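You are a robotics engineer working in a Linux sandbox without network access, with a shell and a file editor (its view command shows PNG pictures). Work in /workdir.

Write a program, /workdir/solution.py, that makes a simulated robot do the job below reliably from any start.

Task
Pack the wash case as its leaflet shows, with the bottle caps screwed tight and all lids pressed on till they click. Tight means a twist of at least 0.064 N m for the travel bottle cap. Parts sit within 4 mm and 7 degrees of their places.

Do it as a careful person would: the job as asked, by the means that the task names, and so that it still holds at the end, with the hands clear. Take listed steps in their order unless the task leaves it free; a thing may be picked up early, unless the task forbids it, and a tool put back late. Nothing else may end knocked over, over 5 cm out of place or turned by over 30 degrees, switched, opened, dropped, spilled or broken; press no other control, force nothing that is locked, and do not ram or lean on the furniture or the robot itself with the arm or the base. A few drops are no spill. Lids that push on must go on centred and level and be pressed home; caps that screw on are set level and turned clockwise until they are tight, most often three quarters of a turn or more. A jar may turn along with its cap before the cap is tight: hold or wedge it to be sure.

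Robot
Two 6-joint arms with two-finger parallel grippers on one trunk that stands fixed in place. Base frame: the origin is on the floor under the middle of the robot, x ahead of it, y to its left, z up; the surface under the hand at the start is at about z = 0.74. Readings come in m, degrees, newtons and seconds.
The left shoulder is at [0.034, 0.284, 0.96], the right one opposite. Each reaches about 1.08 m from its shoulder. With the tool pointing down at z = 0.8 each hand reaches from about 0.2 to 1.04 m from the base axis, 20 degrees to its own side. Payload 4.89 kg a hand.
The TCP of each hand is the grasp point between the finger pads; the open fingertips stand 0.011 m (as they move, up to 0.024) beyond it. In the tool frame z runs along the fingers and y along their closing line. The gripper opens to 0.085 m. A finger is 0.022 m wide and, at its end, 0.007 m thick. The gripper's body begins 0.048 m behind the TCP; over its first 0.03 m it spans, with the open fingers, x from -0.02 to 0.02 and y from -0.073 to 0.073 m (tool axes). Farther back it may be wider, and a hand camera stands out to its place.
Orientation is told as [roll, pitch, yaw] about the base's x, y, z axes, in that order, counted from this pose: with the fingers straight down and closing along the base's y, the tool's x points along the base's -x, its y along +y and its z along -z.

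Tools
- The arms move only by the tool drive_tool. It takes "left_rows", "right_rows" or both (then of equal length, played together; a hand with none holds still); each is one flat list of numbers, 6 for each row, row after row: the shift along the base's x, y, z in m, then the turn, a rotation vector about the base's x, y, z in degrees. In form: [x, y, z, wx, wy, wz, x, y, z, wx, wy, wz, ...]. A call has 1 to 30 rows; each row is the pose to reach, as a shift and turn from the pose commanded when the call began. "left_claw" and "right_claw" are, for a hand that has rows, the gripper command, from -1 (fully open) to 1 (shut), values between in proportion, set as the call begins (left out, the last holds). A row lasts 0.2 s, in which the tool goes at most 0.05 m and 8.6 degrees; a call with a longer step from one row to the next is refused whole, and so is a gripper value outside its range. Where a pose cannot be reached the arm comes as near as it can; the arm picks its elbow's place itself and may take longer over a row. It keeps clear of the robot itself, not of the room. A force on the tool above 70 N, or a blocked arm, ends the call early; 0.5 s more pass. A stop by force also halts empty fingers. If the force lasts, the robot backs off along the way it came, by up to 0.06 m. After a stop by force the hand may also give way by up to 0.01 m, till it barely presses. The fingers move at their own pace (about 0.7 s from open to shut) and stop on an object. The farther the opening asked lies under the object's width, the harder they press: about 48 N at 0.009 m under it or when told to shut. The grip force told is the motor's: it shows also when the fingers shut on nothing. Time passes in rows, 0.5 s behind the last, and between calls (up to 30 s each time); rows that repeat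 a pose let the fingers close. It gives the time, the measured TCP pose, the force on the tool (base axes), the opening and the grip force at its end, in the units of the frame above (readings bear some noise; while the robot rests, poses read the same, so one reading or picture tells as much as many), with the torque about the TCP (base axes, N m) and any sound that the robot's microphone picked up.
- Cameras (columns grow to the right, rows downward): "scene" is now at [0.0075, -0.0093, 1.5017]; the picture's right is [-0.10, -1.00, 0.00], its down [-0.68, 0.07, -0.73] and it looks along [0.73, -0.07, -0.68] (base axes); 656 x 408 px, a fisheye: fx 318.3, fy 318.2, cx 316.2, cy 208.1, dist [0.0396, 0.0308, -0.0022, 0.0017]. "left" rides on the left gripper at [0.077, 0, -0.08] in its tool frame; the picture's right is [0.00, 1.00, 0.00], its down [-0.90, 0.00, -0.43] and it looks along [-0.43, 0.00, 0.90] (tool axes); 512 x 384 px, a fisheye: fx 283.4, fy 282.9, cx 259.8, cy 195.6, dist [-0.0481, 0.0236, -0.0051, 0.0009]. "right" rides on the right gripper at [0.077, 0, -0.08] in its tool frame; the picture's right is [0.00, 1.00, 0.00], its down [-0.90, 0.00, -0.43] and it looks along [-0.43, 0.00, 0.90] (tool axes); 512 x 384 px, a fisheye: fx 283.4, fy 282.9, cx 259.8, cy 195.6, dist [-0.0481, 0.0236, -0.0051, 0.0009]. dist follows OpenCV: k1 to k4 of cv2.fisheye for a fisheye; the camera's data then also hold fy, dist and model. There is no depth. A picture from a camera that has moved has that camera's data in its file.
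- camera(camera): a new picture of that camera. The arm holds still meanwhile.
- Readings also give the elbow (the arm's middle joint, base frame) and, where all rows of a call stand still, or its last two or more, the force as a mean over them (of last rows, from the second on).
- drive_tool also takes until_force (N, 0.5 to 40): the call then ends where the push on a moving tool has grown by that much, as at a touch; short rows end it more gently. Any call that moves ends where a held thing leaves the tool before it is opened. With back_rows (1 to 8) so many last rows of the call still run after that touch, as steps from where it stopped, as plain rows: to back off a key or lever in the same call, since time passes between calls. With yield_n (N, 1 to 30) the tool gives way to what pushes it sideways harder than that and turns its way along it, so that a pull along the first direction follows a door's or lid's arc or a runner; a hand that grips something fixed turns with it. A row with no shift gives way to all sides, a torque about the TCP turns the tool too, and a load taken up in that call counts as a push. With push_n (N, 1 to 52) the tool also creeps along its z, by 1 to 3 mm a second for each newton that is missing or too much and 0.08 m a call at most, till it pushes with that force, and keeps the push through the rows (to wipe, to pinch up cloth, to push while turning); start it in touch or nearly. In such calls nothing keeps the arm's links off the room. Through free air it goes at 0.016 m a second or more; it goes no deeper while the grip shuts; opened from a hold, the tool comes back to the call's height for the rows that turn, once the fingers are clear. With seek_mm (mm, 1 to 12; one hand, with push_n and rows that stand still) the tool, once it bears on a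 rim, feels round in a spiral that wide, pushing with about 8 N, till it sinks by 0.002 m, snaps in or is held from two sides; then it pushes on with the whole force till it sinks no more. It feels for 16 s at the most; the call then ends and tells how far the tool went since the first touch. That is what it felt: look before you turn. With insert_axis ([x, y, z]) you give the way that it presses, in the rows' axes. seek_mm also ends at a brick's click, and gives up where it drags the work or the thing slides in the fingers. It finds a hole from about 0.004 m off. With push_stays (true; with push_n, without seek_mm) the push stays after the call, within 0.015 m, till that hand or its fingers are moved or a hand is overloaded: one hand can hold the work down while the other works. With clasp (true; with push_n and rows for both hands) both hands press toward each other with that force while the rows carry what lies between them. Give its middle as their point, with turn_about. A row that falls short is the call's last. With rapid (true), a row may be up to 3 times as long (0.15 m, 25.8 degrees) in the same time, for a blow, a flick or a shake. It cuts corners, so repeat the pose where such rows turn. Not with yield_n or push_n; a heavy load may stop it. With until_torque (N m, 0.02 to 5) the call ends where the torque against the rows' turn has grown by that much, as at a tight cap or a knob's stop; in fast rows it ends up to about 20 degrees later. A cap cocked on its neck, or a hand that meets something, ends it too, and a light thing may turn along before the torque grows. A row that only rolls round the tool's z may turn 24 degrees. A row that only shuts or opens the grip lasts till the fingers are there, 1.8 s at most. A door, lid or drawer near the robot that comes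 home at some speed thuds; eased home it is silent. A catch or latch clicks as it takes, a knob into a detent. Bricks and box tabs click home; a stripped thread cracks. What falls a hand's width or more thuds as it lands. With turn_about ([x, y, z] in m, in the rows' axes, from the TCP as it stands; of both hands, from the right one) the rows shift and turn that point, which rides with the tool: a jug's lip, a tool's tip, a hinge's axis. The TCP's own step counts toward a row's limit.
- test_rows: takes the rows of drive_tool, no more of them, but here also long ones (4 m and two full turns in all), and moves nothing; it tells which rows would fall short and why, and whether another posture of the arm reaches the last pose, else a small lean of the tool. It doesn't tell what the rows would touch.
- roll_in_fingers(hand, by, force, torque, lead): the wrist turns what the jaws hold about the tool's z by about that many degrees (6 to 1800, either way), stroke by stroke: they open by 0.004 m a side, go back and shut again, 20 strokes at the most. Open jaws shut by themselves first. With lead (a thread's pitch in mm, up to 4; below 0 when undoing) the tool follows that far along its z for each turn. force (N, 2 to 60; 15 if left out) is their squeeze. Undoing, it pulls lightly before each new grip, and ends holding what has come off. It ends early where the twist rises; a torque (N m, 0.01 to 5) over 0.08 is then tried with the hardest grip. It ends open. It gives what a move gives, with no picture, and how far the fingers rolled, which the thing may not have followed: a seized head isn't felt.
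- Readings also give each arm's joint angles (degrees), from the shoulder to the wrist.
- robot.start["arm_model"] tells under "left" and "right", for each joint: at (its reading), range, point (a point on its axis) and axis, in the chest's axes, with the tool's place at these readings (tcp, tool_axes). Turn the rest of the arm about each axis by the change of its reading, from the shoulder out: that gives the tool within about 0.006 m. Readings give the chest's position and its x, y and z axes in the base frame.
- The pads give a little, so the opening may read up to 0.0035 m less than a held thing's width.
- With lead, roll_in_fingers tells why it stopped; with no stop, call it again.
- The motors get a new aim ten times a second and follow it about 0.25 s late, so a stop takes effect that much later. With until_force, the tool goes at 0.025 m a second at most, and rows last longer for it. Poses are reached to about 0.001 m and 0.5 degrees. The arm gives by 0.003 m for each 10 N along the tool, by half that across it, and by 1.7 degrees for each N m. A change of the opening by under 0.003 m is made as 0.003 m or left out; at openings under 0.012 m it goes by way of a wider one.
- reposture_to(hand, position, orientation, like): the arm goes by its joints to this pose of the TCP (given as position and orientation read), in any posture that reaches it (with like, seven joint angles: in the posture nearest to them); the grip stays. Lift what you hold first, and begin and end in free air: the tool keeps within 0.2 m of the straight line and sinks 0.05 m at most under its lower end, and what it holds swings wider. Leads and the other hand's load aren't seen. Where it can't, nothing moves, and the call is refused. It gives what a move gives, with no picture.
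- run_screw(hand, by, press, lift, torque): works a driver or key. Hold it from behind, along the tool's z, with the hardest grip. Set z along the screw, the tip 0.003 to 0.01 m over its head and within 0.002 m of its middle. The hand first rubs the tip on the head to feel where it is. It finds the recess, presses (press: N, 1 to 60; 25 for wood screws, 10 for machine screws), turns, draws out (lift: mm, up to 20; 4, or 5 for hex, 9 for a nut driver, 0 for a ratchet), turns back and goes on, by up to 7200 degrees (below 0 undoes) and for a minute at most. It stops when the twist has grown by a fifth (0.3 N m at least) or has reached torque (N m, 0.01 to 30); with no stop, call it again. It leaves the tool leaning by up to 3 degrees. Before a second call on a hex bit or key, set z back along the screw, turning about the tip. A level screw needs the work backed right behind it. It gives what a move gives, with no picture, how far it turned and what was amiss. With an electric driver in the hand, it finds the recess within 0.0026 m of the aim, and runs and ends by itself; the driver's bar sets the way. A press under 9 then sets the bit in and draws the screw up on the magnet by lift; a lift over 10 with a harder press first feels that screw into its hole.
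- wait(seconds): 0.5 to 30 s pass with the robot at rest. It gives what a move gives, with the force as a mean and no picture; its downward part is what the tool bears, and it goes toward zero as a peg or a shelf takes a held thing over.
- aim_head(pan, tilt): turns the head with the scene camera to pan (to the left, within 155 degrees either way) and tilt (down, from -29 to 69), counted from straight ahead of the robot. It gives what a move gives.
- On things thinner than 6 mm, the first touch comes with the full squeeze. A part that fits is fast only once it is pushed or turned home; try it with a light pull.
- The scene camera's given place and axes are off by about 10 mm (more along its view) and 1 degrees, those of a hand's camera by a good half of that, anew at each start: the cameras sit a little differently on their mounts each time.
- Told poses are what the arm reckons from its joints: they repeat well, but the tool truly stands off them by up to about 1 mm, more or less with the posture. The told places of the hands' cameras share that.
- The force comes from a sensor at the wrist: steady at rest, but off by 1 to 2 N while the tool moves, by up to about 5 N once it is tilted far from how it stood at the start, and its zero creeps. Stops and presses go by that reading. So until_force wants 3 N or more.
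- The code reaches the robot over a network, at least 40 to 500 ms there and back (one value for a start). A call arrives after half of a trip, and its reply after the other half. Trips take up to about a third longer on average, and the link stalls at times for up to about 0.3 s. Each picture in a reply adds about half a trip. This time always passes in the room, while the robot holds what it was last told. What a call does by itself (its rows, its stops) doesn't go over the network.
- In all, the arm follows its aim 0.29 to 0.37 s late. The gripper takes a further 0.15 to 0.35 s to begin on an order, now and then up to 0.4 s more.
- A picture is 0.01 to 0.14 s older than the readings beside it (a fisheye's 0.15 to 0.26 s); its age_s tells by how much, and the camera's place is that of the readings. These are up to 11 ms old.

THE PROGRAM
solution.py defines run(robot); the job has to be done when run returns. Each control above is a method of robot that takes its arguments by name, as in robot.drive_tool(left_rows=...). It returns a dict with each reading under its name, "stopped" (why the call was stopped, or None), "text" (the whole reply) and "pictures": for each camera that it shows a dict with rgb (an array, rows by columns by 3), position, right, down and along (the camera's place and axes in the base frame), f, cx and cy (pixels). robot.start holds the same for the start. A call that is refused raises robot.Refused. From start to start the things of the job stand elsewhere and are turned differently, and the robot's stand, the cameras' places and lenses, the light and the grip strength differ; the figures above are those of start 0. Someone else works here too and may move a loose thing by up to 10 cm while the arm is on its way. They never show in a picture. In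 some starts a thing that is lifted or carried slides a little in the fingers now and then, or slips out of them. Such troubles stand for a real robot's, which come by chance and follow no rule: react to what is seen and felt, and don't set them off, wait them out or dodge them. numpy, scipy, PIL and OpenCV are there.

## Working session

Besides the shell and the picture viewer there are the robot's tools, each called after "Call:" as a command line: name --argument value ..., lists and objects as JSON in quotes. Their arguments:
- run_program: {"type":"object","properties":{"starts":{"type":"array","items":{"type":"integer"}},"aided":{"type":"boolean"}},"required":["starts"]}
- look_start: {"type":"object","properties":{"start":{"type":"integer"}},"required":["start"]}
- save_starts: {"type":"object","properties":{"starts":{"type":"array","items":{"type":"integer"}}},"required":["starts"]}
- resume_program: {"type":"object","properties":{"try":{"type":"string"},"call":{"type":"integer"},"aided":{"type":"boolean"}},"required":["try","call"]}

Start 0 reads:
time_s: 0.0
left_position: [0.525, 0.1945, 1.0313]
left_orientation: [0.0, 0.1, 0.0]
left_contact_force: [0.0, 0.0, 0.0]
left_ft_torque: [0.0, 0.0, 0.0]
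left_grip_width: 0.0851
left_grasp_force: 0.0
left_joint angles: [10.8, 3.1, 0.0, 103.3, 106.4, 90.0, 10.8]
left_elbow: [0.0821, 0.409, 1.3838]
right_position: [0.5601, -0.2342, 0.9857]
right_orientation: [0.0, 0.0, 0.0]
right_contact_force: [0.0, 0.0, 0.0]
right_ft_torque: [0.0, 0.0, 0.0]
right_grip_width: 0.0851
right_grasp_force: 0.2
right_joint angles: [5.9, 7.5, 0.0, 105.5, 113.1, 90.0, 5.8]
right_elbow: [0.1149, -0.407, 1.3811]
chest position: [0.0001, -0.0001, 0.9601]
chest axes: [[1.0, 0.0, 0.0], [0.0, 1.0, 0.0], [0.0, 0.0, 1.0]]
head pan, tilt: [-5.7, 42.9]
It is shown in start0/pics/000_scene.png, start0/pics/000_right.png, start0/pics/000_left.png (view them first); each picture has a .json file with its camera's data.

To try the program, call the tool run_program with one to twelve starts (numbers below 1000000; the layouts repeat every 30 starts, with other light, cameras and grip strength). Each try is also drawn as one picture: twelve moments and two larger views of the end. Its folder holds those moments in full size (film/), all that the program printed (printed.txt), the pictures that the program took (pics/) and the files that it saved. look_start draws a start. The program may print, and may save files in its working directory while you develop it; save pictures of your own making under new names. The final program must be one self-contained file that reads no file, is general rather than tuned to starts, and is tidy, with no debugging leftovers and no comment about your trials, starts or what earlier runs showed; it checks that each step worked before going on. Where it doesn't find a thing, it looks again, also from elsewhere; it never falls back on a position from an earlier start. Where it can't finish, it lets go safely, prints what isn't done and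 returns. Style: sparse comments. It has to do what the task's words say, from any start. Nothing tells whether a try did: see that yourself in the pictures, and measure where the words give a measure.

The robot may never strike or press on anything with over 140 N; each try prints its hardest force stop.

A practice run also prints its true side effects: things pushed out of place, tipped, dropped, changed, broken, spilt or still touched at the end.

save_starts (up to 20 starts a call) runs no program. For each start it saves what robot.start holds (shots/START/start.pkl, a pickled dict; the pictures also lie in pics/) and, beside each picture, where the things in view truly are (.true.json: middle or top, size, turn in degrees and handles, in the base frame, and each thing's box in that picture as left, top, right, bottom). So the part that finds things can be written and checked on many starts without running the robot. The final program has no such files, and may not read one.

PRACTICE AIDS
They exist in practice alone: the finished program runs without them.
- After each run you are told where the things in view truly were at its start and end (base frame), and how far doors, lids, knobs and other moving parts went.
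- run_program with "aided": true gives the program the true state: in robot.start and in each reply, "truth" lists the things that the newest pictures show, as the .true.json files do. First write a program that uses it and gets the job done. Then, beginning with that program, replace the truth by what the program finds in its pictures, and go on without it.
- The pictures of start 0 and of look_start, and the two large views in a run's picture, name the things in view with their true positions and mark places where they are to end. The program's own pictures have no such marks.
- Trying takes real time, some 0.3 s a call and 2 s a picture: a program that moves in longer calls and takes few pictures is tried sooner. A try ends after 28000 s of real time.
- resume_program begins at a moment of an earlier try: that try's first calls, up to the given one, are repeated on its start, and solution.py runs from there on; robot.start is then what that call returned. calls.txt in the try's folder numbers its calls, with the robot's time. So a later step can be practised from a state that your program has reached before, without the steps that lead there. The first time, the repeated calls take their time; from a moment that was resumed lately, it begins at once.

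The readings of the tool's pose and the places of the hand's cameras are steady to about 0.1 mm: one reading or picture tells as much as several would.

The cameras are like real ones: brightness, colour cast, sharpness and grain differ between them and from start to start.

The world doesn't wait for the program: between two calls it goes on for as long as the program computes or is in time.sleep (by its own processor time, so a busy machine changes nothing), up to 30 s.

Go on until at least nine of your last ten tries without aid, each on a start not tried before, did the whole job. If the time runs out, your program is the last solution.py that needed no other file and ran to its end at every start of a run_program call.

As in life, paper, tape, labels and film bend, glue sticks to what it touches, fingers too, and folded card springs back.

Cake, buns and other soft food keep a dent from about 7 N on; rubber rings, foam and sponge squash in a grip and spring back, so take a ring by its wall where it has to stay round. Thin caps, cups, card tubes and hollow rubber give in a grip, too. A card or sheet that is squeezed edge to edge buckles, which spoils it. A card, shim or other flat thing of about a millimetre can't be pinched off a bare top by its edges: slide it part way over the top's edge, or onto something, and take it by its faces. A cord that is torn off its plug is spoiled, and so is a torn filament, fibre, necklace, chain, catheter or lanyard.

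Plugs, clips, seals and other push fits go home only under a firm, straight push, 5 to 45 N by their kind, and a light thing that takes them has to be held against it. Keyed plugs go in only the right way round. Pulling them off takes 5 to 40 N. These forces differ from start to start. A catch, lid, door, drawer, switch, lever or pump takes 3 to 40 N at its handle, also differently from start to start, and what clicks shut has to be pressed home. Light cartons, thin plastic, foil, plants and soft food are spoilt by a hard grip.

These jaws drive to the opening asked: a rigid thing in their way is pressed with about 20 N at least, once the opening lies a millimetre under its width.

```bash
cd /workdir; ls -laR . | head -50; cat start0/pics/*.json; nproc; python3 -c "import numpy, scipy, cv2, PIL; print(numpy.__version__, scipy.__version__, cv2.__version__, PIL.__version__)"; pip list 2>/dev/null
```

```text
.:
total 16
drwxr-xr-x  4 agent agent 4096 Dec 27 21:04 .
drwxr-xr-x 22 root  root  4096 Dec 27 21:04 ..
drwxr-xr-x  2 agent agent 4096 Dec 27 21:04 pics
drwxr-xr-x  3 agent agent 4096 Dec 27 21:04 start0

./pics:
total 8
drwxr-xr-x 2 agent agent 4096 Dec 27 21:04 .
drwxr-xr-x 4 agent agent 4096 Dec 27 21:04 ..

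./start0:
total 12
drwxr-xr-x 3 agent agent 4096 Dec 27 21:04 .
drwxr-xr-x 4 agent agent 4096 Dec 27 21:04 ..
drwxr-xr-x 2 agent agent 4096 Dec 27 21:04 pics

./start0/pics:
total 936
drwxr-xr-x 2 agent agent   4096 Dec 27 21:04 .
drwxr-xr-x 3 agent agent   4096 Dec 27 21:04 ..
-rw-r--r-- 1 agent agent    273 Jan  1  1970 000_left.json
-rw-r--r-- 1 agent agent 272928 Jan  1  1970 000_left.png
-rw-r--r-- 1 agent agent    273 Jan  1  1970 000_right.json
-rw-r--r-- 1 agent agent 286449 Jan  1  1970 000_right.png
-rw-r--r-- 1 agent agent    275 Jan  1  1970 000_scene.json
-rw-r--r-- 1 agent agent 376345 Jan  1  1970 000_scene.png
{"position": [0.448, 0.1949, 1.1116], "right": [0.0024, 1.0, -0.0001], "down": [0.9035, -0.0021, 0.4285], "along": [0.4285, -0.0012, -0.9035], "f": 283.4, "cx": 259.8, "cy": 195.6, "fy": 282.9, "dist": [-0.0481, 0.0236, -0.0051, 0.0009], "model": "fisheye", "age_s": 0.186}{"position": [0.4835, -0.234, 1.0663], "right": [0.0015, 1.0, 0.0002], "down": [0.9029, -0.0015, 0.4299], "along": [0.4299, -0.0005, -0.9029], "f": 283.4, "cx": 259.8, "cy": 195.6, "fy": 282.9, "dist": [-0.0481, 0.0236, -0.0051, 0.0009], "model": "fisheye", "age_s": 0.215}{"position": [0.0075, -0.0093, 1.5017], "right": [-0.0993, -0.9951, 0.0], "down": [-0.6776, 0.0676, -0.7323], "along": [0.7287, -0.0727, -0.681], "f": 318.3, "cx": 316.2, "cy": 208.1, "fy": 318.2, "dist": [0.0396, 0.0308, -0.0022, 0.0017], "model": "fisheye", "age_s": 0.188}2
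2.3.5 1.16.1 4.12.0 12.3.0
```

View /workdir/start0/pics/000_scene.png

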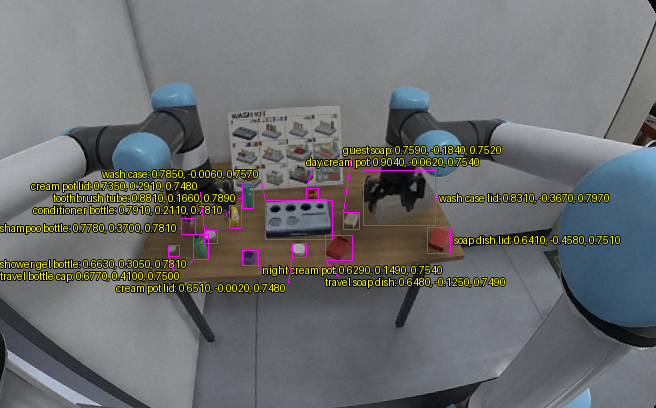

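View /workdir/start0/pics/000_right.png

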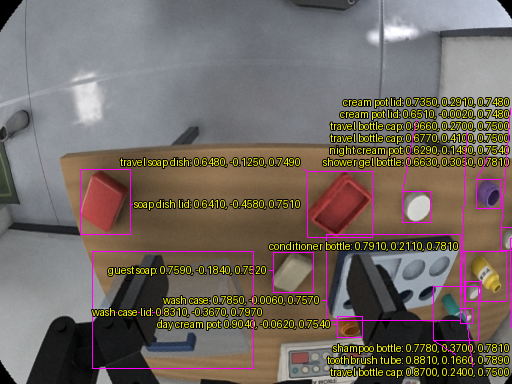

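View /workdir/start0/pics/000_left.png

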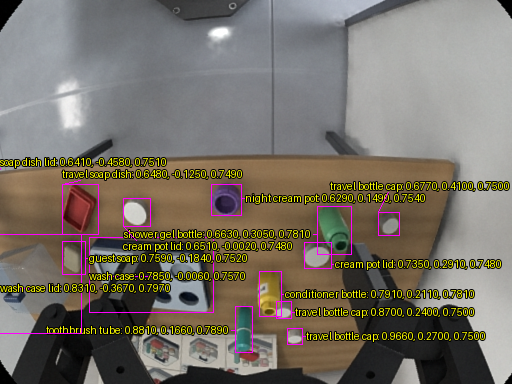

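Call:
save_starts --starts '[0,1,2,3,4,5,6,7,8,9,10,11,12,13,14,15,16,17,18,19]'

```text
shots/0: start.pkl, pics/000_scene.true.json, pics/000_right.true.json, pics/000_left.true.json
shots/1: start.pkl, pics/000_scene.true.json, pics/000_right.true.json, pics/000_left.true.json
shots/2: start.pkl, pics/000_scene.true.json, pics/000_right.true.json, pics/000_left.true.json
shots/3: start.pkl, pics/000_scene.true.json, pics/000_right.true.json, pics/000_left.true.json
shots/4: start.pkl, pics/000_scene.true.json, pics/000_right.true.json, pics/000_left.true.json
shots/5: start.pkl, pics/000_scene.true.json, pics/000_right.true.json, pics/000_left.true.json
shots/6: start.pkl, pics/000_scene.true.json, pics/000_right.true.json, pics/000_left.true.json
shots/7: start.pkl, pics/000_scene.true.json, pics/000_right.true.json, pics/000_left.true.json
shots/8: start.pkl, pics/000_scene.true.json, pics/000_right.true.json, pics/000_left.true.json
shots/9: start.pkl, pics/000_scene.true.json, pics/000_right.true.json, pics/000_left.true.json
shots/10: start.pkl, pics/000_scene.true.json, pics/000_right.true.json, pics/000_left.true.json
shots/11: start.pkl, pics/000_scene.true.json, pics/000_right.true.json, pics/000_left.true.json
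shots/12: start.pkl, pics/000_scene.true.json, pics/000_right.true.json, pics/000_left.true.json
shots/13: start.pkl, pics/000_scene.true.json, pics/000_right.true.json, pics/000_left.true.json
shots/14: start.pkl, pics/000_scene.true.json, pics/000_right.true.json, pics/000_left.true.json
shots/15: start.pkl, pics/000_scene.true.json, pics/000_right.true.json, pics/000_left.true.json
shots/16: start.pkl, pics/000_scene.true.json, pics/000_right.true.json, pics/000_left.true.json
shots/17: start.pkl, pics/000_scene.true.json, pics/000_right.true.json, pics/000_left.true.json
shots/18: start.pkl, pics/000_scene.true.json, pics/000_right.true.json, pics/000_left.true.json
shots/19: start.pkl, pics/000_scene.true.json, pics/000_right.true.json, pics/000_left.true.json
```

Call:
look_start --start 1

```text
time_s: 0.0
left_position: [0.6643, 0.3468, 0.9871]
left_orientation: [0.0, 0.0, 0.0]
left_contact_force: [0.0, 0.0, 0.0]
left_ft_torque: [0.0, 0.0, 0.0]
left_grip_width: 0.0853
left_grasp_force: 0.0
left_joint angles: [-5.8, 17.3, 0.0, 93.1, 110.4, 90.0, -5.8]
left_elbow: [0.1871, 0.4261, 1.366]
right_position: [0.543, -0.1401, 0.997]
right_orientation: [0.1, -0.1, 0.0]
right_contact_force: [0.0, 0.0, 0.0]
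right_ft_torque: [0.0, 0.0, 0.0]
right_grip_width: 0.0853
right_grasp_force: 0.0
right_joint angles: [16.2, 10.2, 0.0, 100.6, 110.9, 89.9, 16.2]
right_elbow: [0.1302, -0.3918, 1.3779]
chest position: [0.0, -0.0001, 0.96]
chest axes: [[1.0, 0.0, 0.0], [0.0, 1.0, 0.0], [0.0, 0.0, 1.0]]
head pan, tilt: [-7.8, 60.1]
pictures: runs/002_start1/pics/000_scene.png, runs/002_start1/pics/000_right.png, runs/002_start1/pics/000_left.png
```

Call:
save_starts --starts '[20,21,22,23,24,25,26,27,28,29]'

```text
shots/20: start.pkl, pics/000_scene.true.json, pics/000_right.true.json, pics/000_left.true.json
shots/21: start.pkl, pics/000_scene.true.json, pics/000_right.true.json, pics/000_left.true.json
shots/22: start.pkl, pics/000_scene.true.json, pics/000_right.true.json, pics/000_left.true.json
shots/23: start.pkl, pics/000_scene.true.json, pics/000_right.true.json, pics/000_left.true.json
shots/24: start.pkl, pics/000_scene.true.json, pics/000_right.true.json, pics/000_left.true.json
shots/25: start.pkl, pics/000_scene.true.json, pics/000_right.true.json, pics/000_left.true.json
shots/26: start.pkl, pics/000_scene.true.json, pics/000_right.true.json, pics/000_left.true.json
shots/27: start.pkl, pics/000_scene.true.json, pics/000_right.true.json, pics/000_left.true.json
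shots/28: start.pkl, pics/000_scene.true.json, pics/000_right.true.json, pics/000_left.true.json
shots/29: start.pkl, pics/000_scene.true.json, pics/000_right.true.json, pics/000_left.true.json
```

```bash
cd /workdir; ls shots/0 shots/0/pics; cat shots/0/pics/000_scene.true.json; echo; python3 -c "
import pickle
d=pickle.load(open('shots/0/start.pkl','rb'))
for k,v in d.items():
    if k=='pictures':
        for c,p in v.items(): print(c,{a:(b if a!='rgb' else b.shape) for a,b in p.items()})
    else: print(k,':',v)
"
```

```text
shots/0:
pics
start.pkl

shots/0/pics:
000_left.json
000_left.png
000_left.true.json
000_right.json
000_right.png
000_right.true.json
000_scene.json
000_scene.png
000_scene.true.json
{"time_s": 0.0, "things": [{"name": "wash case", "centre": [0.785, -0.006, 0.757], "size": [0.218, 0.143, 0.034], "yaw": -90.0, "tilt": 0, "foot_top_z": [0.74, 0.774], "box": [265, 200, 332, 239]}, {"name": "shampoo bottle", "centre": [0.778, 0.37, 0.781], "size": [0.036, 0.036, 0.083], "yaw": 18.0, "tilt": 0, "foot_top_z": [0.74, 0.823], "box": [181, 218, 195, 234]}, {"name": "shower gel bottle", "centre": [0.663, 0.305, 0.781], "size": [0.036, 0.036, 0.083], "yaw": 177.0, "tilt": 0, "foot_top_z": [0.74, 0.823], "box": [193, 234, 208, 259]}, {"name": "conditioner bottle", "centre": [0.791, 0.211, 0.781], "size": [0.036, 0.036, 0.083], "yaw": -25.0, "tilt": 0, "foot_top_z": [0.74, 0.823], "box": [229, 205, 241, 228]}, {"name": "day cream pot", "centre": [0.904, -0.062, 0.754], "size": [0.042, 0.042, 0.028], "yaw": 149.0, "tilt": 0, "foot_top_z": [0.74, 0.768], "box": [306, 188, 318, 200]}, {"name": "night cream pot", "centre": [0.629, 0.149, 0.754], "size": [0.042, 0.042, 0.028], "yaw": 4.0, "tilt": 0, "foot_top_z": [0.74, 0.768], "box": [242, 250, 258, 265]}, {"name":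 "toothbrush tube", "centre": [0.881, 0.166, 0.789], "size": [0.026, 0.026, 0.098], "yaw": 10.0, "tilt": 0, "foot_top_z": [0.74, 0.838], "box": [242, 183, 253, 208]}, {"name": "travel soap dish", "centre": [0.648, -0.125, 0.749], "size": [0.08, 0.056, 0.019], "yaw": -36.0, "tilt": 0, "foot_top_z": [0.74, 0.759], "box": [325, 235, 352, 260]}, {"name": "guest soap", "centre": [0.759, -0.184, 0.752], "size": [0.062, 0.038, 0.024], "yaw": -28.0, "tilt": 0, "foot_top_z": [0.74, 0.764], "box": [343, 212, 359, 229]}, {"name": "travel bottle cap", "centre": [0.87, 0.24, 0.75], "size": [0.03, 0.03, 0.02], "yaw": 54.0, "tilt": 0, "foot_top_z": [0.74, 0.76]}, {"name": "travel bottle cap", "centre": [0.677, 0.41, 0.75], "size": [0.03, 0.03, 0.02], "yaw": -146.0, "tilt": 0, "foot_top_z": [0.74, 0.76], "box": [168, 245, 179, 256]}, {"name": "travel bottle cap", "centre": [0.966, 0.27, 0.75], "size": [0.03, 0.03, 0.02], "yaw": -97.0, "tilt": 0, "foot_top_z": [0.74, 0.76]}, {"name": "cream pot lid", "centre": [0.651, -0.002, 0.748], "size": [0.042, 0.042, 0.016], "yaw": 0.0, "tilt": 0, "foot_top_z": [0.74, 0.756], "box": [292, 243, 306, 257]}, {"name": "cream pot lid", "centre": [0.735, 0.291, 0.748], "size": [0.042, 0.042, 0.016], "yaw": -94.0, "tilt": 0, "foot_top_z": [0.74, 0.756], "box": [204, 230, 217, 243]}, {"name": "soap dish lid", "centre": [0.641, -0.458, 0.751], "size": [0.08, 0.056, 0.022], "yaw": 145.0, "tilt": 0, "foot_top_z": [0.74, 0.762], "box": [427, 227, 450, 253]}, {"name": "wash case lid", "centre": [0.831, -0.367, 0.797], "size": [0.218, 0.143, 0.114], "yaw": 104.0, "tilt": 0, "foot_top_z": [0.74, 0.854], "box": [363, 170, 435, 225]}]}
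stopped : None
text : time_s: 0.0
left_position: [0.525, 0.1945, 1.0313]
left_orientation: [0.0, 0.1, 0.0]
left_contact_force: [0.0, 0.0, 0.0]
left_ft_torque: [0.0, 0.0, 0.0]
left_grip_width: 0.0851
left_grasp_force: 0.0
left_joint angles: [10.8, 3.1, 0.0, 103.3, 106.4, 90.0, 10.8]
left_elbow: [0.0821, 0.409, 1.3838]
right_position: [0.5601, -0.2342, 0.9857]
right_orientation: [0.0, 0.0, 0.0]
right_contact_force: [0.0, 0.0, 0.0]
right_ft_torque: [0.0, 0.0, 0.0]
right_grip_width: 0.0851
right_grasp_force: 0.2
right_joint angles: [5.9, 7.5, 0.0, 105.5, 113.1, 90.0, 5.8]
right_elbow: [0.1149, -0.407, 1.3811]
chest position: [0.0001, -0.0001, 0.9601]
chest axes: [[1.0, 0.0, 0.0], [0.0, 1.0, 0.0], [0.0, 0.0, 1.0]]
head pan, tilt: [-5.7, 42.9]
time_s : 0.0
left_position : [0.525, 0.1945, 1.0313]
left_orientation : [0.0, 0.1, 0.0]
left_contact_force : [0.0, 0.0, 0.0]
left_ft_torque : [0.0, 0.0, 0.0]
left_grip_width : 0.0851
left_grasp_force : 0.0
left_joint angles : [10.8, 3.1, 0.0, 103.3, 106.4, 90.0, 10.8]
left_elbow : [0.0821, 0.409, 1.3838]
right_position : [0.5601, -0.2342, 0.9857]
right_orientation : [0.0, 0.0, 0.0]
right_contact_force : [0.0, 0.0, 0.0]
right_ft_torque : [0.0, 0.0, 0.0]
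right_grip_width : 0.0851
right_grasp_force : 0.2
right_joint angles : [5.9, 7.5, 0.0, 105.5, 113.1, 90.0, 5.8]
right_elbow : [0.1149, -0.407, 1.3811]
chest position : [0.0001, -0.0001, 0.9601]
chest axes : [[1.0, 0.0, 0.0], [0.0, 1.0, 0.0], [0.0, 0.0, 1.0]]
head pan, tilt : [-5.7, 42.9]
scene {'position': array([ 0.0075, -0.0093,  1.5017]), 'right': array([-0.0993, -0.9951,  0.    ]), 'down': array([-0.6776,  0.0676, -0.7323]), 'along': array([ 0.7287, -0.0727, -0.681 ]), 'f': 318.3, 'cx': 316.2, 'cy': 208.1, 'fy': 318.2, 'dist': array([ 0.0396,  0.0308, -0.0022,  0.0017]), 'model': 'fisheye', 'age_s': 0.188, 'rgb': (408, 656, 3)}
right {'position': array([ 0.4835, -0.234 ,  1.0663]), 'right': array([1.5e-03, 1.0e+00, 2.0e-04]), 'down': array([ 0.9029, -0.0015,  0.4299]), 'along': array([ 4.299e-01, -5.000e-04, -9.029e-01]), 'f': 283.4, 'cx': 259.8, 'cy': 195.6, 'fy': 282.9, 'dist': array([-0.0481,  0.0236, -0.0051,  0.0009]), 'model': 'fisheye', 'age_s': 0.215, 'rgb': (384, 512, 3)}
left {'position': array([0.448 , 0.1949, 1.1116]), 'right': array([ 2.4e-03,  1.0e+00, -1.0e-04]), 'down': array([ 0.9035, -0.0021,  0.4285]), 'along': array([ 0.4285, -0.0012, -0.9035]), 'f': 283.4, 'cx': 259.8, 'cy': 195.6, 'fy': 282.9, 'dist': array([-0.0481,  0.0236, -0.0051,  0.0009]), 'model': 'fisheye', 'age_s': 0.186, 'rgb': (384, 512, 3)}
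arm_model : {'left': {'at': [10.83, 3.14, 0.0, 103.29, 106.36, 89.99, 10.81], 'range': [[-170.0, 170.0], [-95.0, 112.0], [0.0, 0.0], [2.0, 164.0], [-66.0, 273.0], [-170.0, 170.0], [-175.0, 175.0]], 'point': [[0.06, 0.42, 0.0], [0.0341, 0.2845, 0.0], [0.0341, 0.2845, 0.0], [0.0816, 0.4087, 0.4244], [0.4509, 0.3381, 0.3135], [0.427, 0.2134, 0.3135], [0.5251, 0.1946, 0.2134]], 'axis': [[0.0, 0.0, -1.0], [0.1879, 0.9822, 0.0], [0.0, 0.0, 0.0], [0.1879, 0.9822, 0.0], [-0.1879, -0.9822, 0.0], [0.9822, -0.1879, -0.0012], [0.0012, 0.0, 1.0]], 'slides': [False, False, False, False, False, False, False], 'tcp': [0.5249, 0.1946, 0.0713], 'tool_axes': [[-1.0, 0.0003, 0.0012], [0.0003, 1.0, 0.0], [-0.0012, 0.0, -1.0]]}, 'right': {'at': [5.85, 7.52, 0.0, 105.55, 113.1, 89.98, 5.82], 'range': [[-170.0, 170.0], [-95.0, 112.0], [0.0, 0.0], [2.0, 164.0], [-66.0, 273.0], [-170.0, 170.0], [-175.0, 175.0]], 'point': [[0.06, -0.42, 0.0], [0.0459, -0.2827, 0.0], [0.0459, -0.2827, 0.0], [0.1146, -0.4074, 0.4213], [0.4734, -0.3706, 0.2677], [0.4604, -0.2442, 0.2677], [0.56, -0.234, 0.1678]], 'axis': [[0.0, 0.0, 1.0], [-0.102, 0.9948, 0.0], [0.0, 0.0, 0.0], [-0.102, 0.9948, 0.0], [0.102, -0.9948, 0.0], [-0.9948, -0.102, -0.0005], [0.0005, 0.0004, -1.0]], 'slides': [False, False, False, False, False, False, False], 'tcp': [0.56, -0.234, 0.0257], 'tool_axes': [[-1.0, -0.0007, -0.0005], [-0.0007, 1.0, 0.0004], [0.0005, 0.0004, -1.0]]}}
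```

View /workdir/runs/002_start1/pics/000_scene.png

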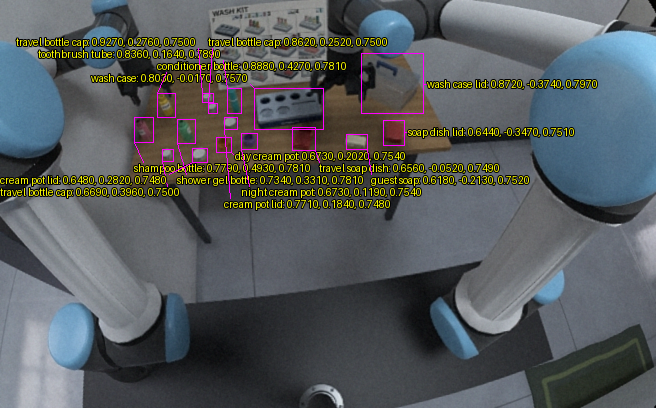

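```bash
cd /workdir; cat > lay.py <<'E'
import json,collections,numpy as np,pickle
S=collections.defaultdict(list)
for s in range(30):
    seen={}
    for c in ['scene','left','right']:
        for t in json.load(open(f'shots/{s}/pics/000_{c}.true.json'))['things']:
            seen[(t['name'],tuple(t['centre']))]=t
    d=pickle.load(open(f'shots/{s}/start.pkl','rb'))
    print(s,len(seen),d['left_position'],d['right_position'],d['head pan, tilt'])
    for t in seen.values(): S[t['name']].append((s,*t['centre'],t['yaw'],*t['size'],t['tilt'],*t['foot_top_z']))
np.set_printoptions(precision=3,suppress=True,linewidth=200)
for n,v in S.items():
    v=np.array(v); print(n,len(v)); print('  min',v.min(0)[1:]); print('  max',v.max(0)[1:])
print(np.array(S['wash case'])[:,:5]);print(np.array(S['wash case lid'])[:,:5])
E
python3 lay.py
python3 -c "
from PIL import Image
ims=[Image.open(f'shots/{s}/pics/000_scene.png') for s in range(12)]
W=Image.new('RGB',(656*3,408*4))
for i,m in enumerate(ims): W.paste(m,(i%3*656,i//3*408))
W.save('pics/m.png')
Image.open('shots/0/pics/000_scene.png').crop((220,95,360,245)).resize((1120,1200),Image.LANCZOS).save('pics/l.png')
"
```

```text
0 16 [0.525, 0.1945, 1.0313] [0.5601, -0.2342, 0.9857] [-5.7, 42.9]
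1 16 [0.6643, 0.3468, 0.9871] [0.543, -0.1401, 0.997] [-7.8, 60.1]
2 16 [0.6085, 0.4685, 1.0901] [0.56, -0.019, 1.0227] [7.7, 44.5]
3 16 [0.6236, 0.3172, 1.0732] [0.5456, -0.1269, 1.0781] [-5.6, 54.7]
4 16 [0.6277, 0.3146, 1.0488] [0.6113, -0.2048, 1.038] [3.0, 54.8]
5 16 [0.5378, 0.2868, 0.9902] [0.5374, -0.1608, 1.0306] [10.9, 21.3]
6 16 [0.5093, 0.2339, 1.0888] [0.5275, -0.1889, 1.0677] [2.0, 44.3]
7 16 [0.4769, 0.2945, 1.0274] [0.5784, -0.1542, 1.0209] [-4.6, 43.9]
8 16 [0.6129, 0.2883, 1.0534] [0.5958, -0.2133, 1.065] [2.6, 53.3]
9 16 [0.5101, 0.3576, 1.0013] [0.6302, -0.1061, 1.0082] [3.4, 44.4]
10 16 [0.5921, 0.3006, 1.0065] [0.5448, -0.1311, 1.0892] [4.0, 43.3]
11 16 [0.472, 0.3023, 1.0832] [0.6153, -0.2427, 0.9887] [-3.9, 44.5]
12 16 [0.4891, 0.2735, 1.0284] [0.5335, -0.1717, 1.076] [3.5, 45.8]
13 16 [0.5314, 0.1757, 1.001] [0.6462, -0.34, 1.0624] [-5.4, 53.0]
14 16 [0.5092, 0.4422, 1.0457] [0.5551, -0.0814, 1.016] [7.2, 44.3]
15 16 [0.6484, 0.2938, 1.0286] [0.54, -0.1489, 1.0815] [22.3, 47.2]
16 16 [0.633, 0.2101, 1.038] [0.5282, -0.188, 1.0359] [0.9, 45.3]
17 16 [0.515, 0.2216, 1.0683] [0.6236, -0.2316, 1.0811] [10.5, 51.8]
18 16 [0.4901, 0.2717, 1.0882] [0.5343, -0.169, 1.0863] [-6.4, 45.6]
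19 16 [0.4512, 0.3328, 0.9903] [0.6108, -0.0145, 1.0129] [6.6, 47.7]
20 16 [0.5669, 0.3366, 0.9998] [0.5557, -0.0749, 1.0806] [2.5, 43.7]
21 16 [0.7126, 0.3124, 1.0162] [0.6077, -0.1757, 1.019] [-20.6, 61.9]
22 16 [0.6412, 0.1675, 1.0322] [0.7114, -0.3131, 1.0224] [-0.4, 29.7]
23 16 [0.6207, 0.2863, 0.9902] [0.6155, -0.1634, 1.0498] [0.5, 43.8]
24 16 [0.5939, -0.0197, 1.004] [0.3809, -0.4699, 0.9901] [-44.6, 23.6]
25 16 [0.6531, 0.3159, 0.9917] [0.54, -0.1507, 1.0213] [2.4, 44.3]
26 16 [0.6808, 0.4071, 1.033] [0.5518, -0.0992, 1.0247] [-0.1, 42.5]
27 16 [0.6617, 0.3338, 1.0034] [0.6379, -0.2315, 1.0125] [-2.2, 47.3]
28 16 [0.4948, 0.2642, 1.0941] [0.5663, -0.2159, 1.0204] [-10.1, 47.5]
29 16 [0.5688, 0.3394, 1.0315] [0.5962, -0.1701, 1.0567] [8.5, 44.8]
wash case 30
  min [   0.671   -0.365    0.757 -179.       0.218    0.143    0.034    0.       0.74     0.774]
  max [  0.887   0.145   0.757 180.      0.218   0.143   0.034   0.      0.74    0.774]
shampoo bottle 30
  min [   0.606   -0.412    0.781 -178.       0.036    0.036    0.083    0.       0.74     0.823]
  max [  0.99    0.555   0.781 143.      0.036   0.036   0.083   0.      0.74    0.823]
shower gel bottle 30
  min [   0.634   -0.559    0.781 -180.       0.036    0.036    0.083    0.       0.74     0.823]
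  max [  1.084   0.482   0.781 177.      0.036   0.036   0.083   0.      0.74    0.823]
conditioner bottle 30
  min [   0.655   -0.054    0.781 -156.       0.036    0.036    0.083    0.       0.74     0.823]
  max [  1.02    0.516   0.781 178.      0.036   0.036   0.083   0.      0.74    0.823]
day cream pot 30
  min [   0.615   -0.175    0.754 -170.       0.042    0.042    0.028    0.       0.74     0.768]
  max [  0.911   0.569   0.754 158.      0.042   0.042   0.028   0.      0.74    0.768]
night cream pot 30
  min [   0.608   -0.188    0.754 -174.       0.042    0.042    0.028    0.       0.74     0.768]
  max [  0.993   0.572   0.754 155.      0.042   0.042   0.028   0.      0.74    0.768]
toothbrush tube 30
  min [   0.622   -0.29     0.789 -179.       0.026    0.026    0.098    0.       0.74     0.838]
  max [  0.997   0.525   0.789 178.      0.026   0.026   0.098   0.      0.74    0.838]
travel soap dish 30
  min [   0.514   -0.479    0.749 -166.       0.08     0.056    0.019    0.       0.74     0.759]
  max [  0.864   0.091   0.749 161.      0.08    0.056   0.019   0.      0.74    0.759]
guest soap 30
  min [   0.534   -0.712    0.752 -179.       0.062    0.038    0.024    0.       0.74     0.764]
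  max [  0.9    -0.005   0.752 161.      0.062   0.038   0.024   0.      0.74    0.764]
travel bottle cap 90
  min [   0.598   -0.491    0.75  -179.       0.03     0.03     0.02     0.       0.74     0.76 ]
  max [  1.055   0.566   0.75  179.      0.03    0.03    0.02    0.      0.74    0.76 ]
cream pot lid 60
  min [   0.603   -0.333    0.748 -177.       0.042    0.042    0.016    0.       0.74     0.756]
  max [  1.089   0.506   0.748 179.      0.042   0.042   0.016   0.      0.74    0.756]
soap dish lid 30
  min [   0.447   -0.582    0.751 -173.       0.08     0.056    0.022    0.       0.74     0.762]
  max [  0.892  -0.169   0.751 161.      0.08    0.056   0.022   0.      0.74    0.762]
wash case lid 30
  min [   0.355   -0.763    0.797 -137.       0.218    0.143    0.114    0.       0.74     0.854]
  max [  0.963  -0.19    0.797 175.      0.218   0.143   0.114   0.      0.74    0.854]
[[   0.       0.785   -0.006    0.757  -90.   ]
 [   1.       0.803   -0.017    0.757  -88.   ]
 [   2.       0.73     0.145    0.757  147.   ]
 [   3.       0.809   -0.029    0.757  -73.   ]
 [   4.       0.786    0.02     0.757  -88.   ]
 [   5.       0.788    0.103    0.757 -175.   ]
 [   6.       0.796   -0.003    0.757  -90.   ]
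 [   7.       0.809   -0.009    0.757  -90.   ]
 [   8.       0.797    0.034    0.757  168.   ]
 [   9.       0.812    0.047    0.757  180.   ]
 [  10.       0.858    0.086    0.757  175.   ]
 [  11.       0.729    0.014    0.757  -19.   ]
 [  12.       0.786    0.002    0.757  -86.   ]
 [  13.       0.782   -0.05     0.757  -90.   ]
 [  14.       0.887    0.064    0.757  -88.   ]
 [  15.       0.852   -0.046    0.757  -92.   ]
 [  16.       0.794    0.017    0.757  -92.   ]
 [  17.       0.887   -0.078    0.757   89.   ]
 [  18.       0.782    0.       0.757  -90.   ]
 [  19.       0.717    0.069    0.757  -52.   ]
 [  20.       0.809   -0.031    0.757 -179.   ]
 [  21.       0.789   -0.004    0.757  -91.   ]
 [  22.       0.797   -0.08     0.757  -91.   ]
 [  23.       0.782   -0.05     0.757  -90.   ]
 [  24.       0.671   -0.365    0.757  -53.   ]
 [  25.       0.762    0.016    0.757 -101.   ]
 [  26.       0.795   -0.032    0.757  -91.   ]
 [  27.       0.815   -0.014    0.757   86.   ]
 [  28.       0.82    -0.036    0.757   -4.   ]
 [  29.       0.778    0.144    0.757 -171.   ]]
[[   0.       0.831   -0.367    0.797  104.   ]
 [   1.       0.872   -0.374    0.797 -137.   ]
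 [   2.       0.821   -0.205    0.797  175.   ]
 [   3.       0.941   -0.347    0.797   37.   ]
 [   4.       0.854   -0.349    0.797   -1.   ]
 [   5.       0.954   -0.389    0.797  -91.   ]
 [   6.       0.795   -0.389    0.797  157.   ]
 [   7.       0.819   -0.262    0.797  -85.   ]
 [   8.       0.837   -0.378    0.797  -77.   ]
 [   9.       0.866   -0.329    0.797   87.   ]
 [  10.       0.943   -0.301    0.797  117.   ]
 [  11.       0.813   -0.386    0.797   97.   ]
 [  12.       0.95    -0.368    0.797  -47.   ]
 [  13.       0.868   -0.371    0.797   -3.   ]
 [  14.       0.95    -0.3      0.797  117.   ]
 [  15.       0.963   -0.312    0.797  -52.   ]
 [  16.       0.917   -0.395    0.797  -97.   ]
 [  17.       0.948   -0.427    0.797 -106.   ]
 [  18.       0.865   -0.359    0.797    9.   ]
 [  19.       0.857   -0.19     0.797   91.   ]
 [  20.       0.913   -0.258    0.797 -114.   ]
 [  21.       0.864   -0.331    0.797  -65.   ]
 [  22.       0.927   -0.416    0.797   64.   ]
 [  23.       0.918   -0.396    0.797   59.   ]
 [  24.       0.355   -0.763    0.797   41.   ]
 [  25.       0.874   -0.371    0.797 -118.   ]
 [  26.       0.945   -0.275    0.797  150.   ]
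 [  27.       0.869   -0.361    0.797  -26.   ]
 [  28.       0.902   -0.445    0.797  -12.   ]
 [  29.       0.874   -0.254    0.797  154.   ]]
```

View /workdir/pics/m.png

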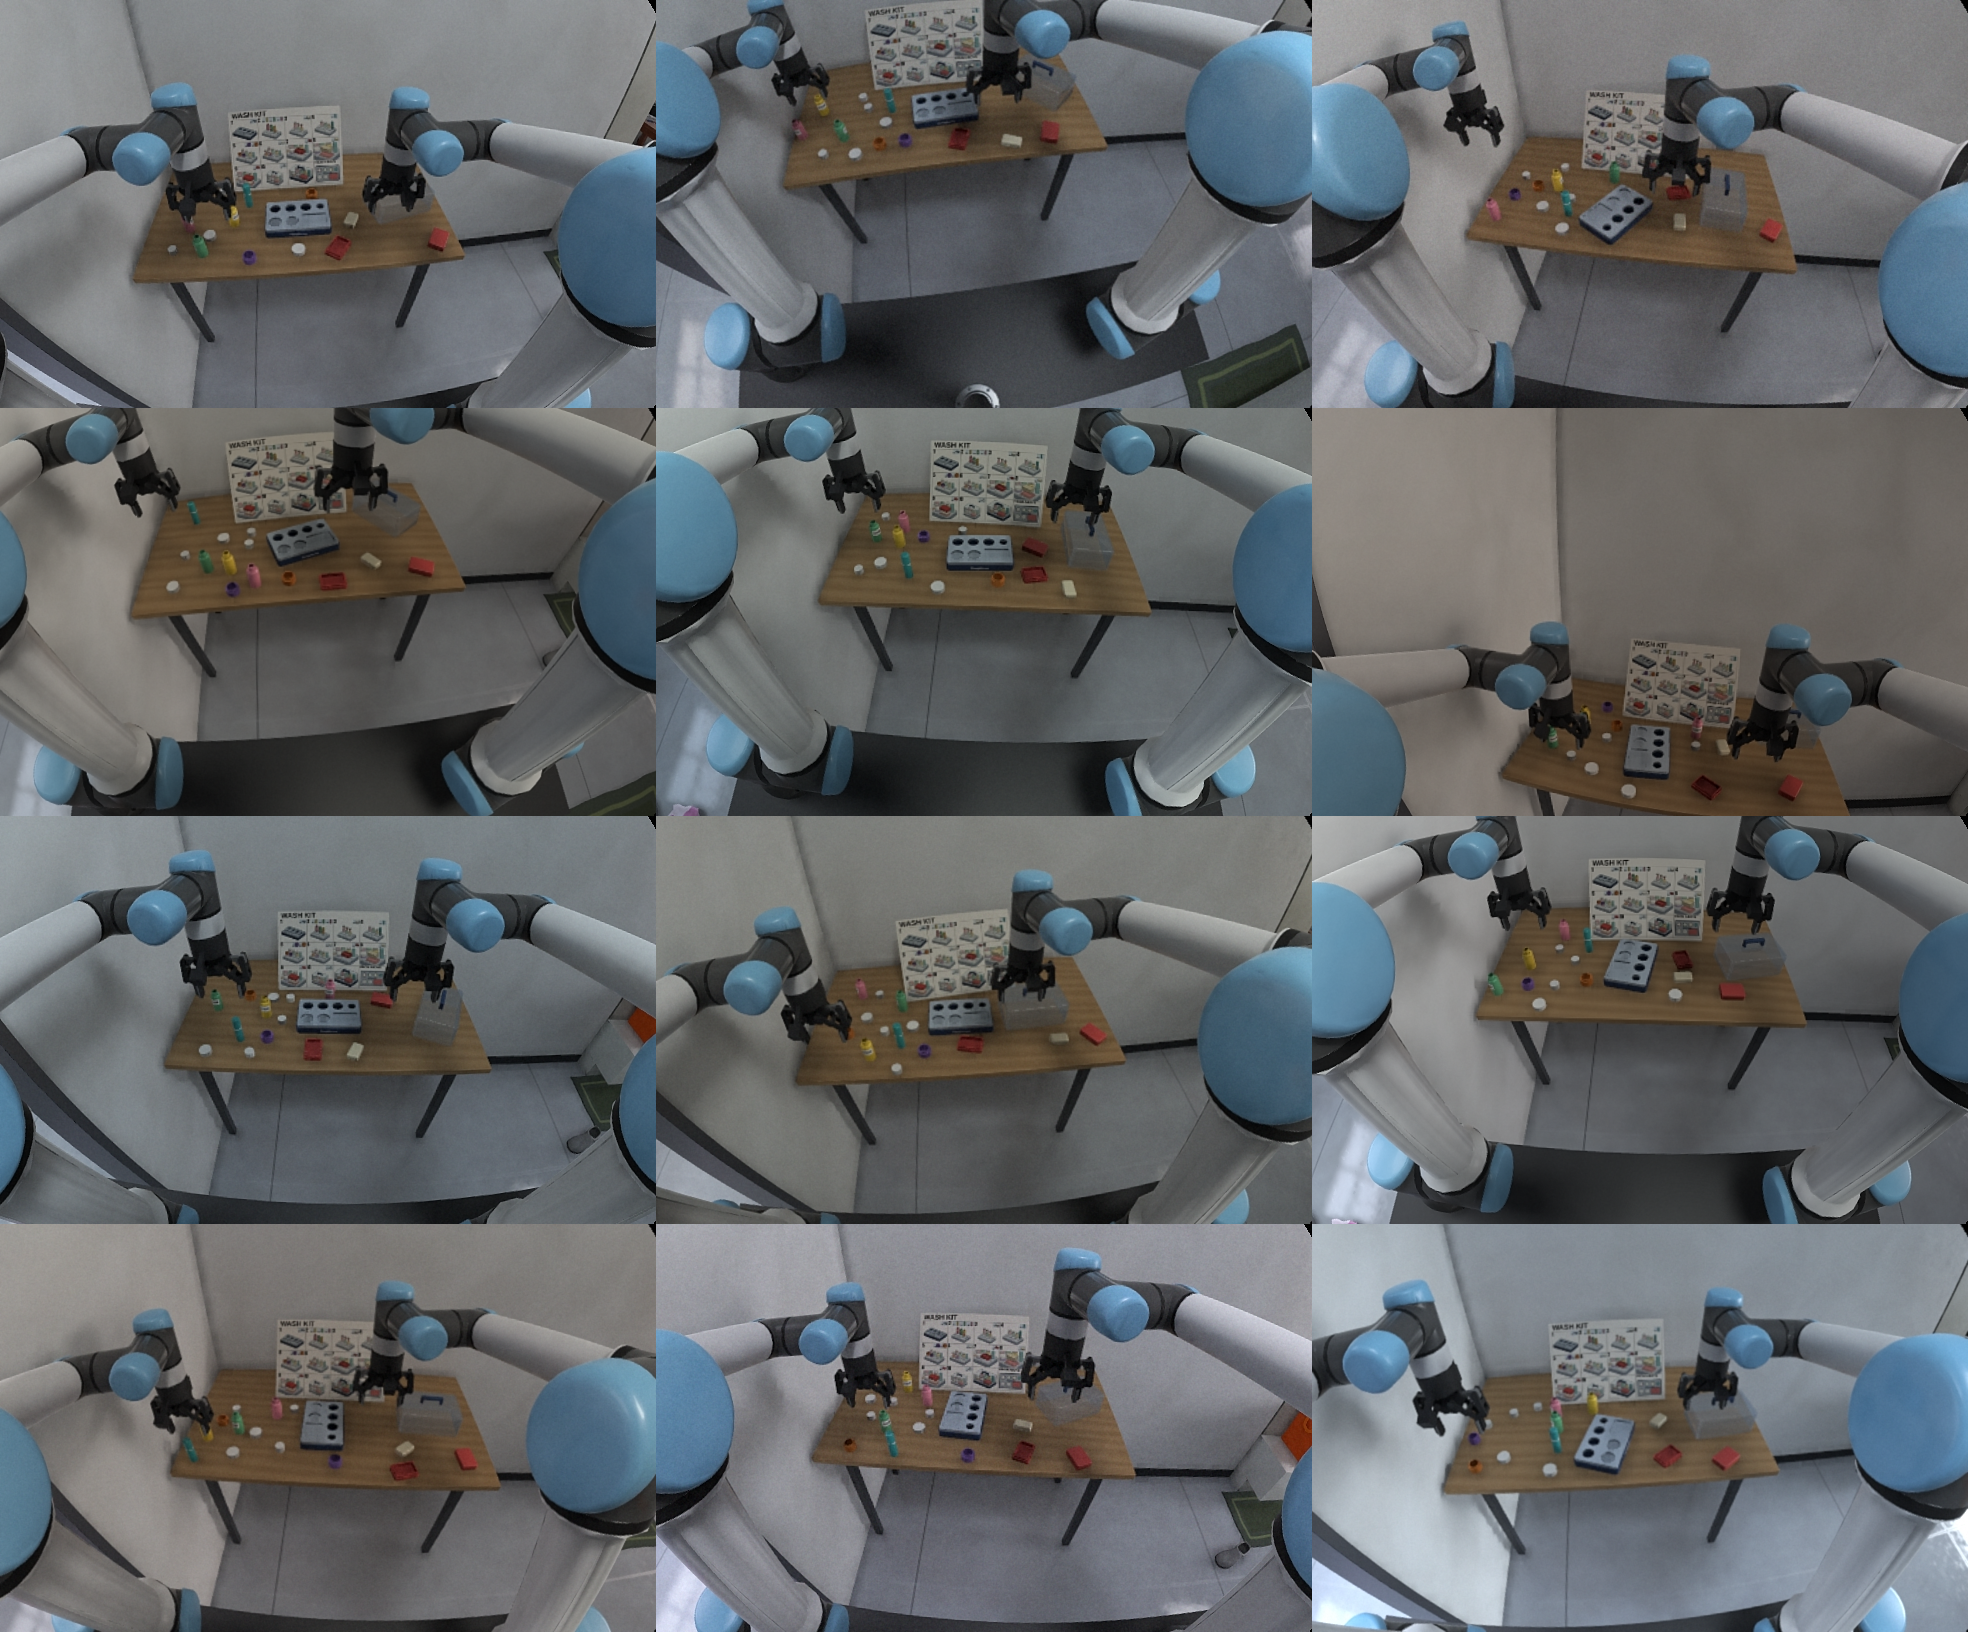

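View /workdir/pics/l.png

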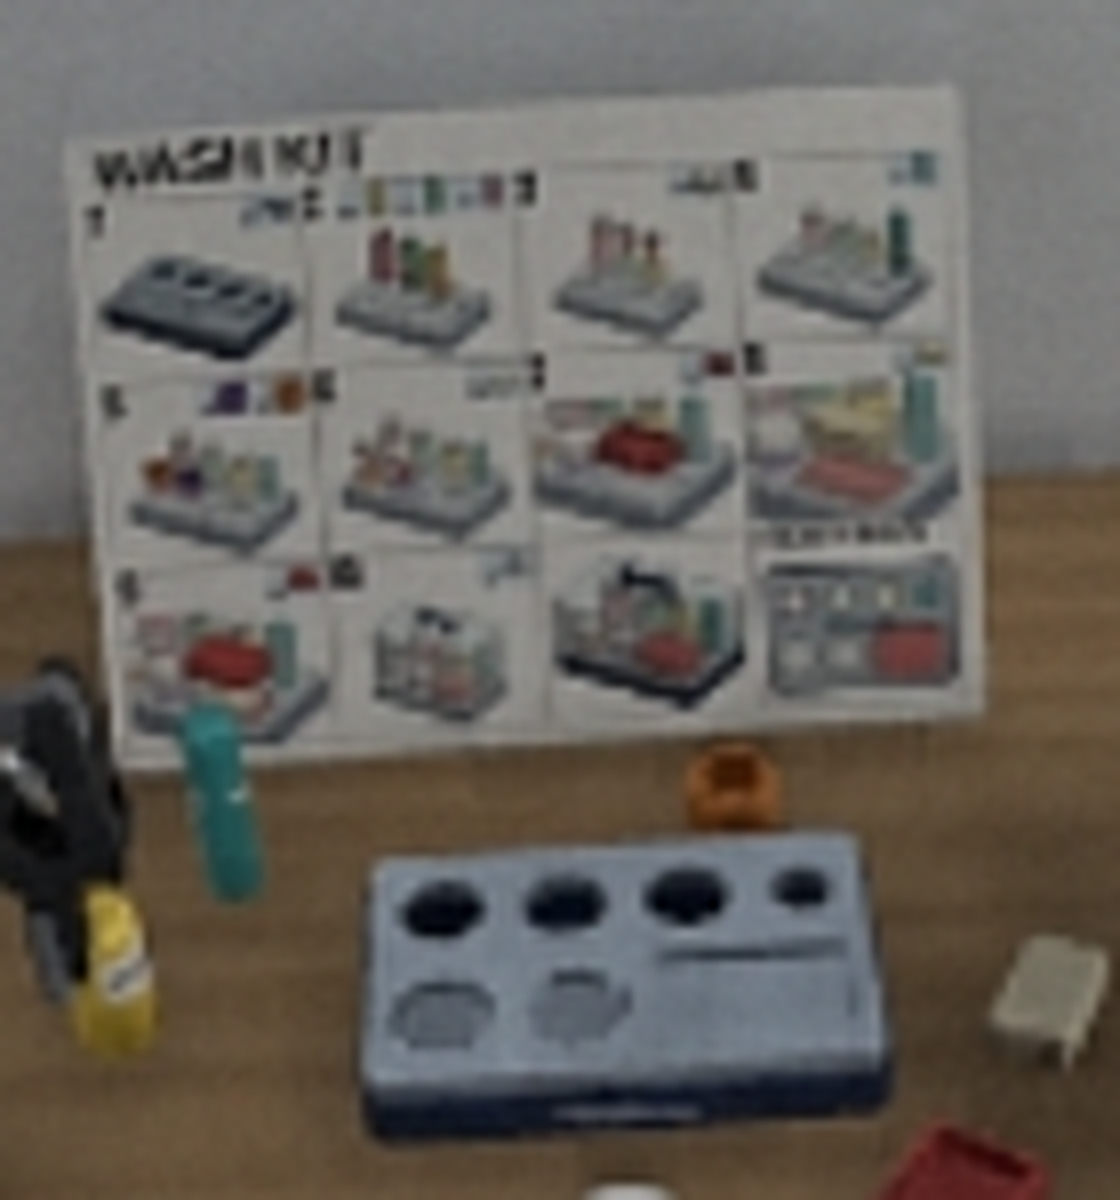

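```bash
cd /workdir; python3 -c "
from PIL import Image
for k,r in enumerate([range(12,21),range(21,30)]):
  ims=[Image.open(f'shots/{s}/pics/000_scene.png') for s in r]
  W=Image.new('RGB',(656*3,408*3))
  for i,m in enumerate(ims): W.paste(m,(i%3*656,i//3*408))
  W.save(f'pics/m{k}.png')
"
cat > lay2.py <<'E'
import json,collections,numpy as np,pickle
import cv2
W=np.full((5*330,6*330,3),255,np.uint8)
col={'shampoo bottle':(200,100,255),'shower gel bottle':(0,200,0),'conditioner bottle':(0,200,230),'day cream pot':(0,120,255),'night cream pot':(150,0,100),'toothbrush tube':(160,160,0),'travel soap dish':(0,0,255),'guest soap':(150,200,200),'travel bottle cap':(0,0,0),'cream pot lid':(128,128,128),'soap dish lid':(0,0,130),'wash case lid':(200,150,150),'wash case':(200,0,0)}
for s in range(30):
    im=np.full((330,330,3),255,np.uint8)
    P=lambda x,y:(int(130-y*230),int(310-x*230))
    for t in json.load(open(f'shots/{s}/pics/000_scene.true.json'))['things']:
        x,y,_=t['centre'];a=np.radians(t['yaw']);w,h,_=t['size']
        if w==h: cv2.circle(im,P(x,y),int(w*115),col[t['name']],-1)
        else:
            pts=[P(x+np.cos(a)*i*w/2-np.sin(a)*j*h/2,y+np.sin(a)*i*w/2+np.cos(a)*j*h/2) for i,j in[(1,1),(1,-1),(-1,-1),(-1,1)]]
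            cv2.fillPoly(im,[np.array(pts)],col[t['name']])
    for sy in(.284,-.284):
        cv2.circle(im,P(.034,sy),3,(0,0,0),-1); cv2.circle(im,P(.034,sy),int(1.0*230),(200,200,200),1)
    cv2.putText(im,str(s),(5,20),0,.7,(0,0,0),2);cv2.rectangle(im,(0,0),(329,329),(0,0,0))
    W[s//6*330:s//6*330+330,s%6*330:s%6*330+330]=im
cv2.imwrite('pics/lay.png',W)
E
python3 lay2.py
```

```text
(no output)
```

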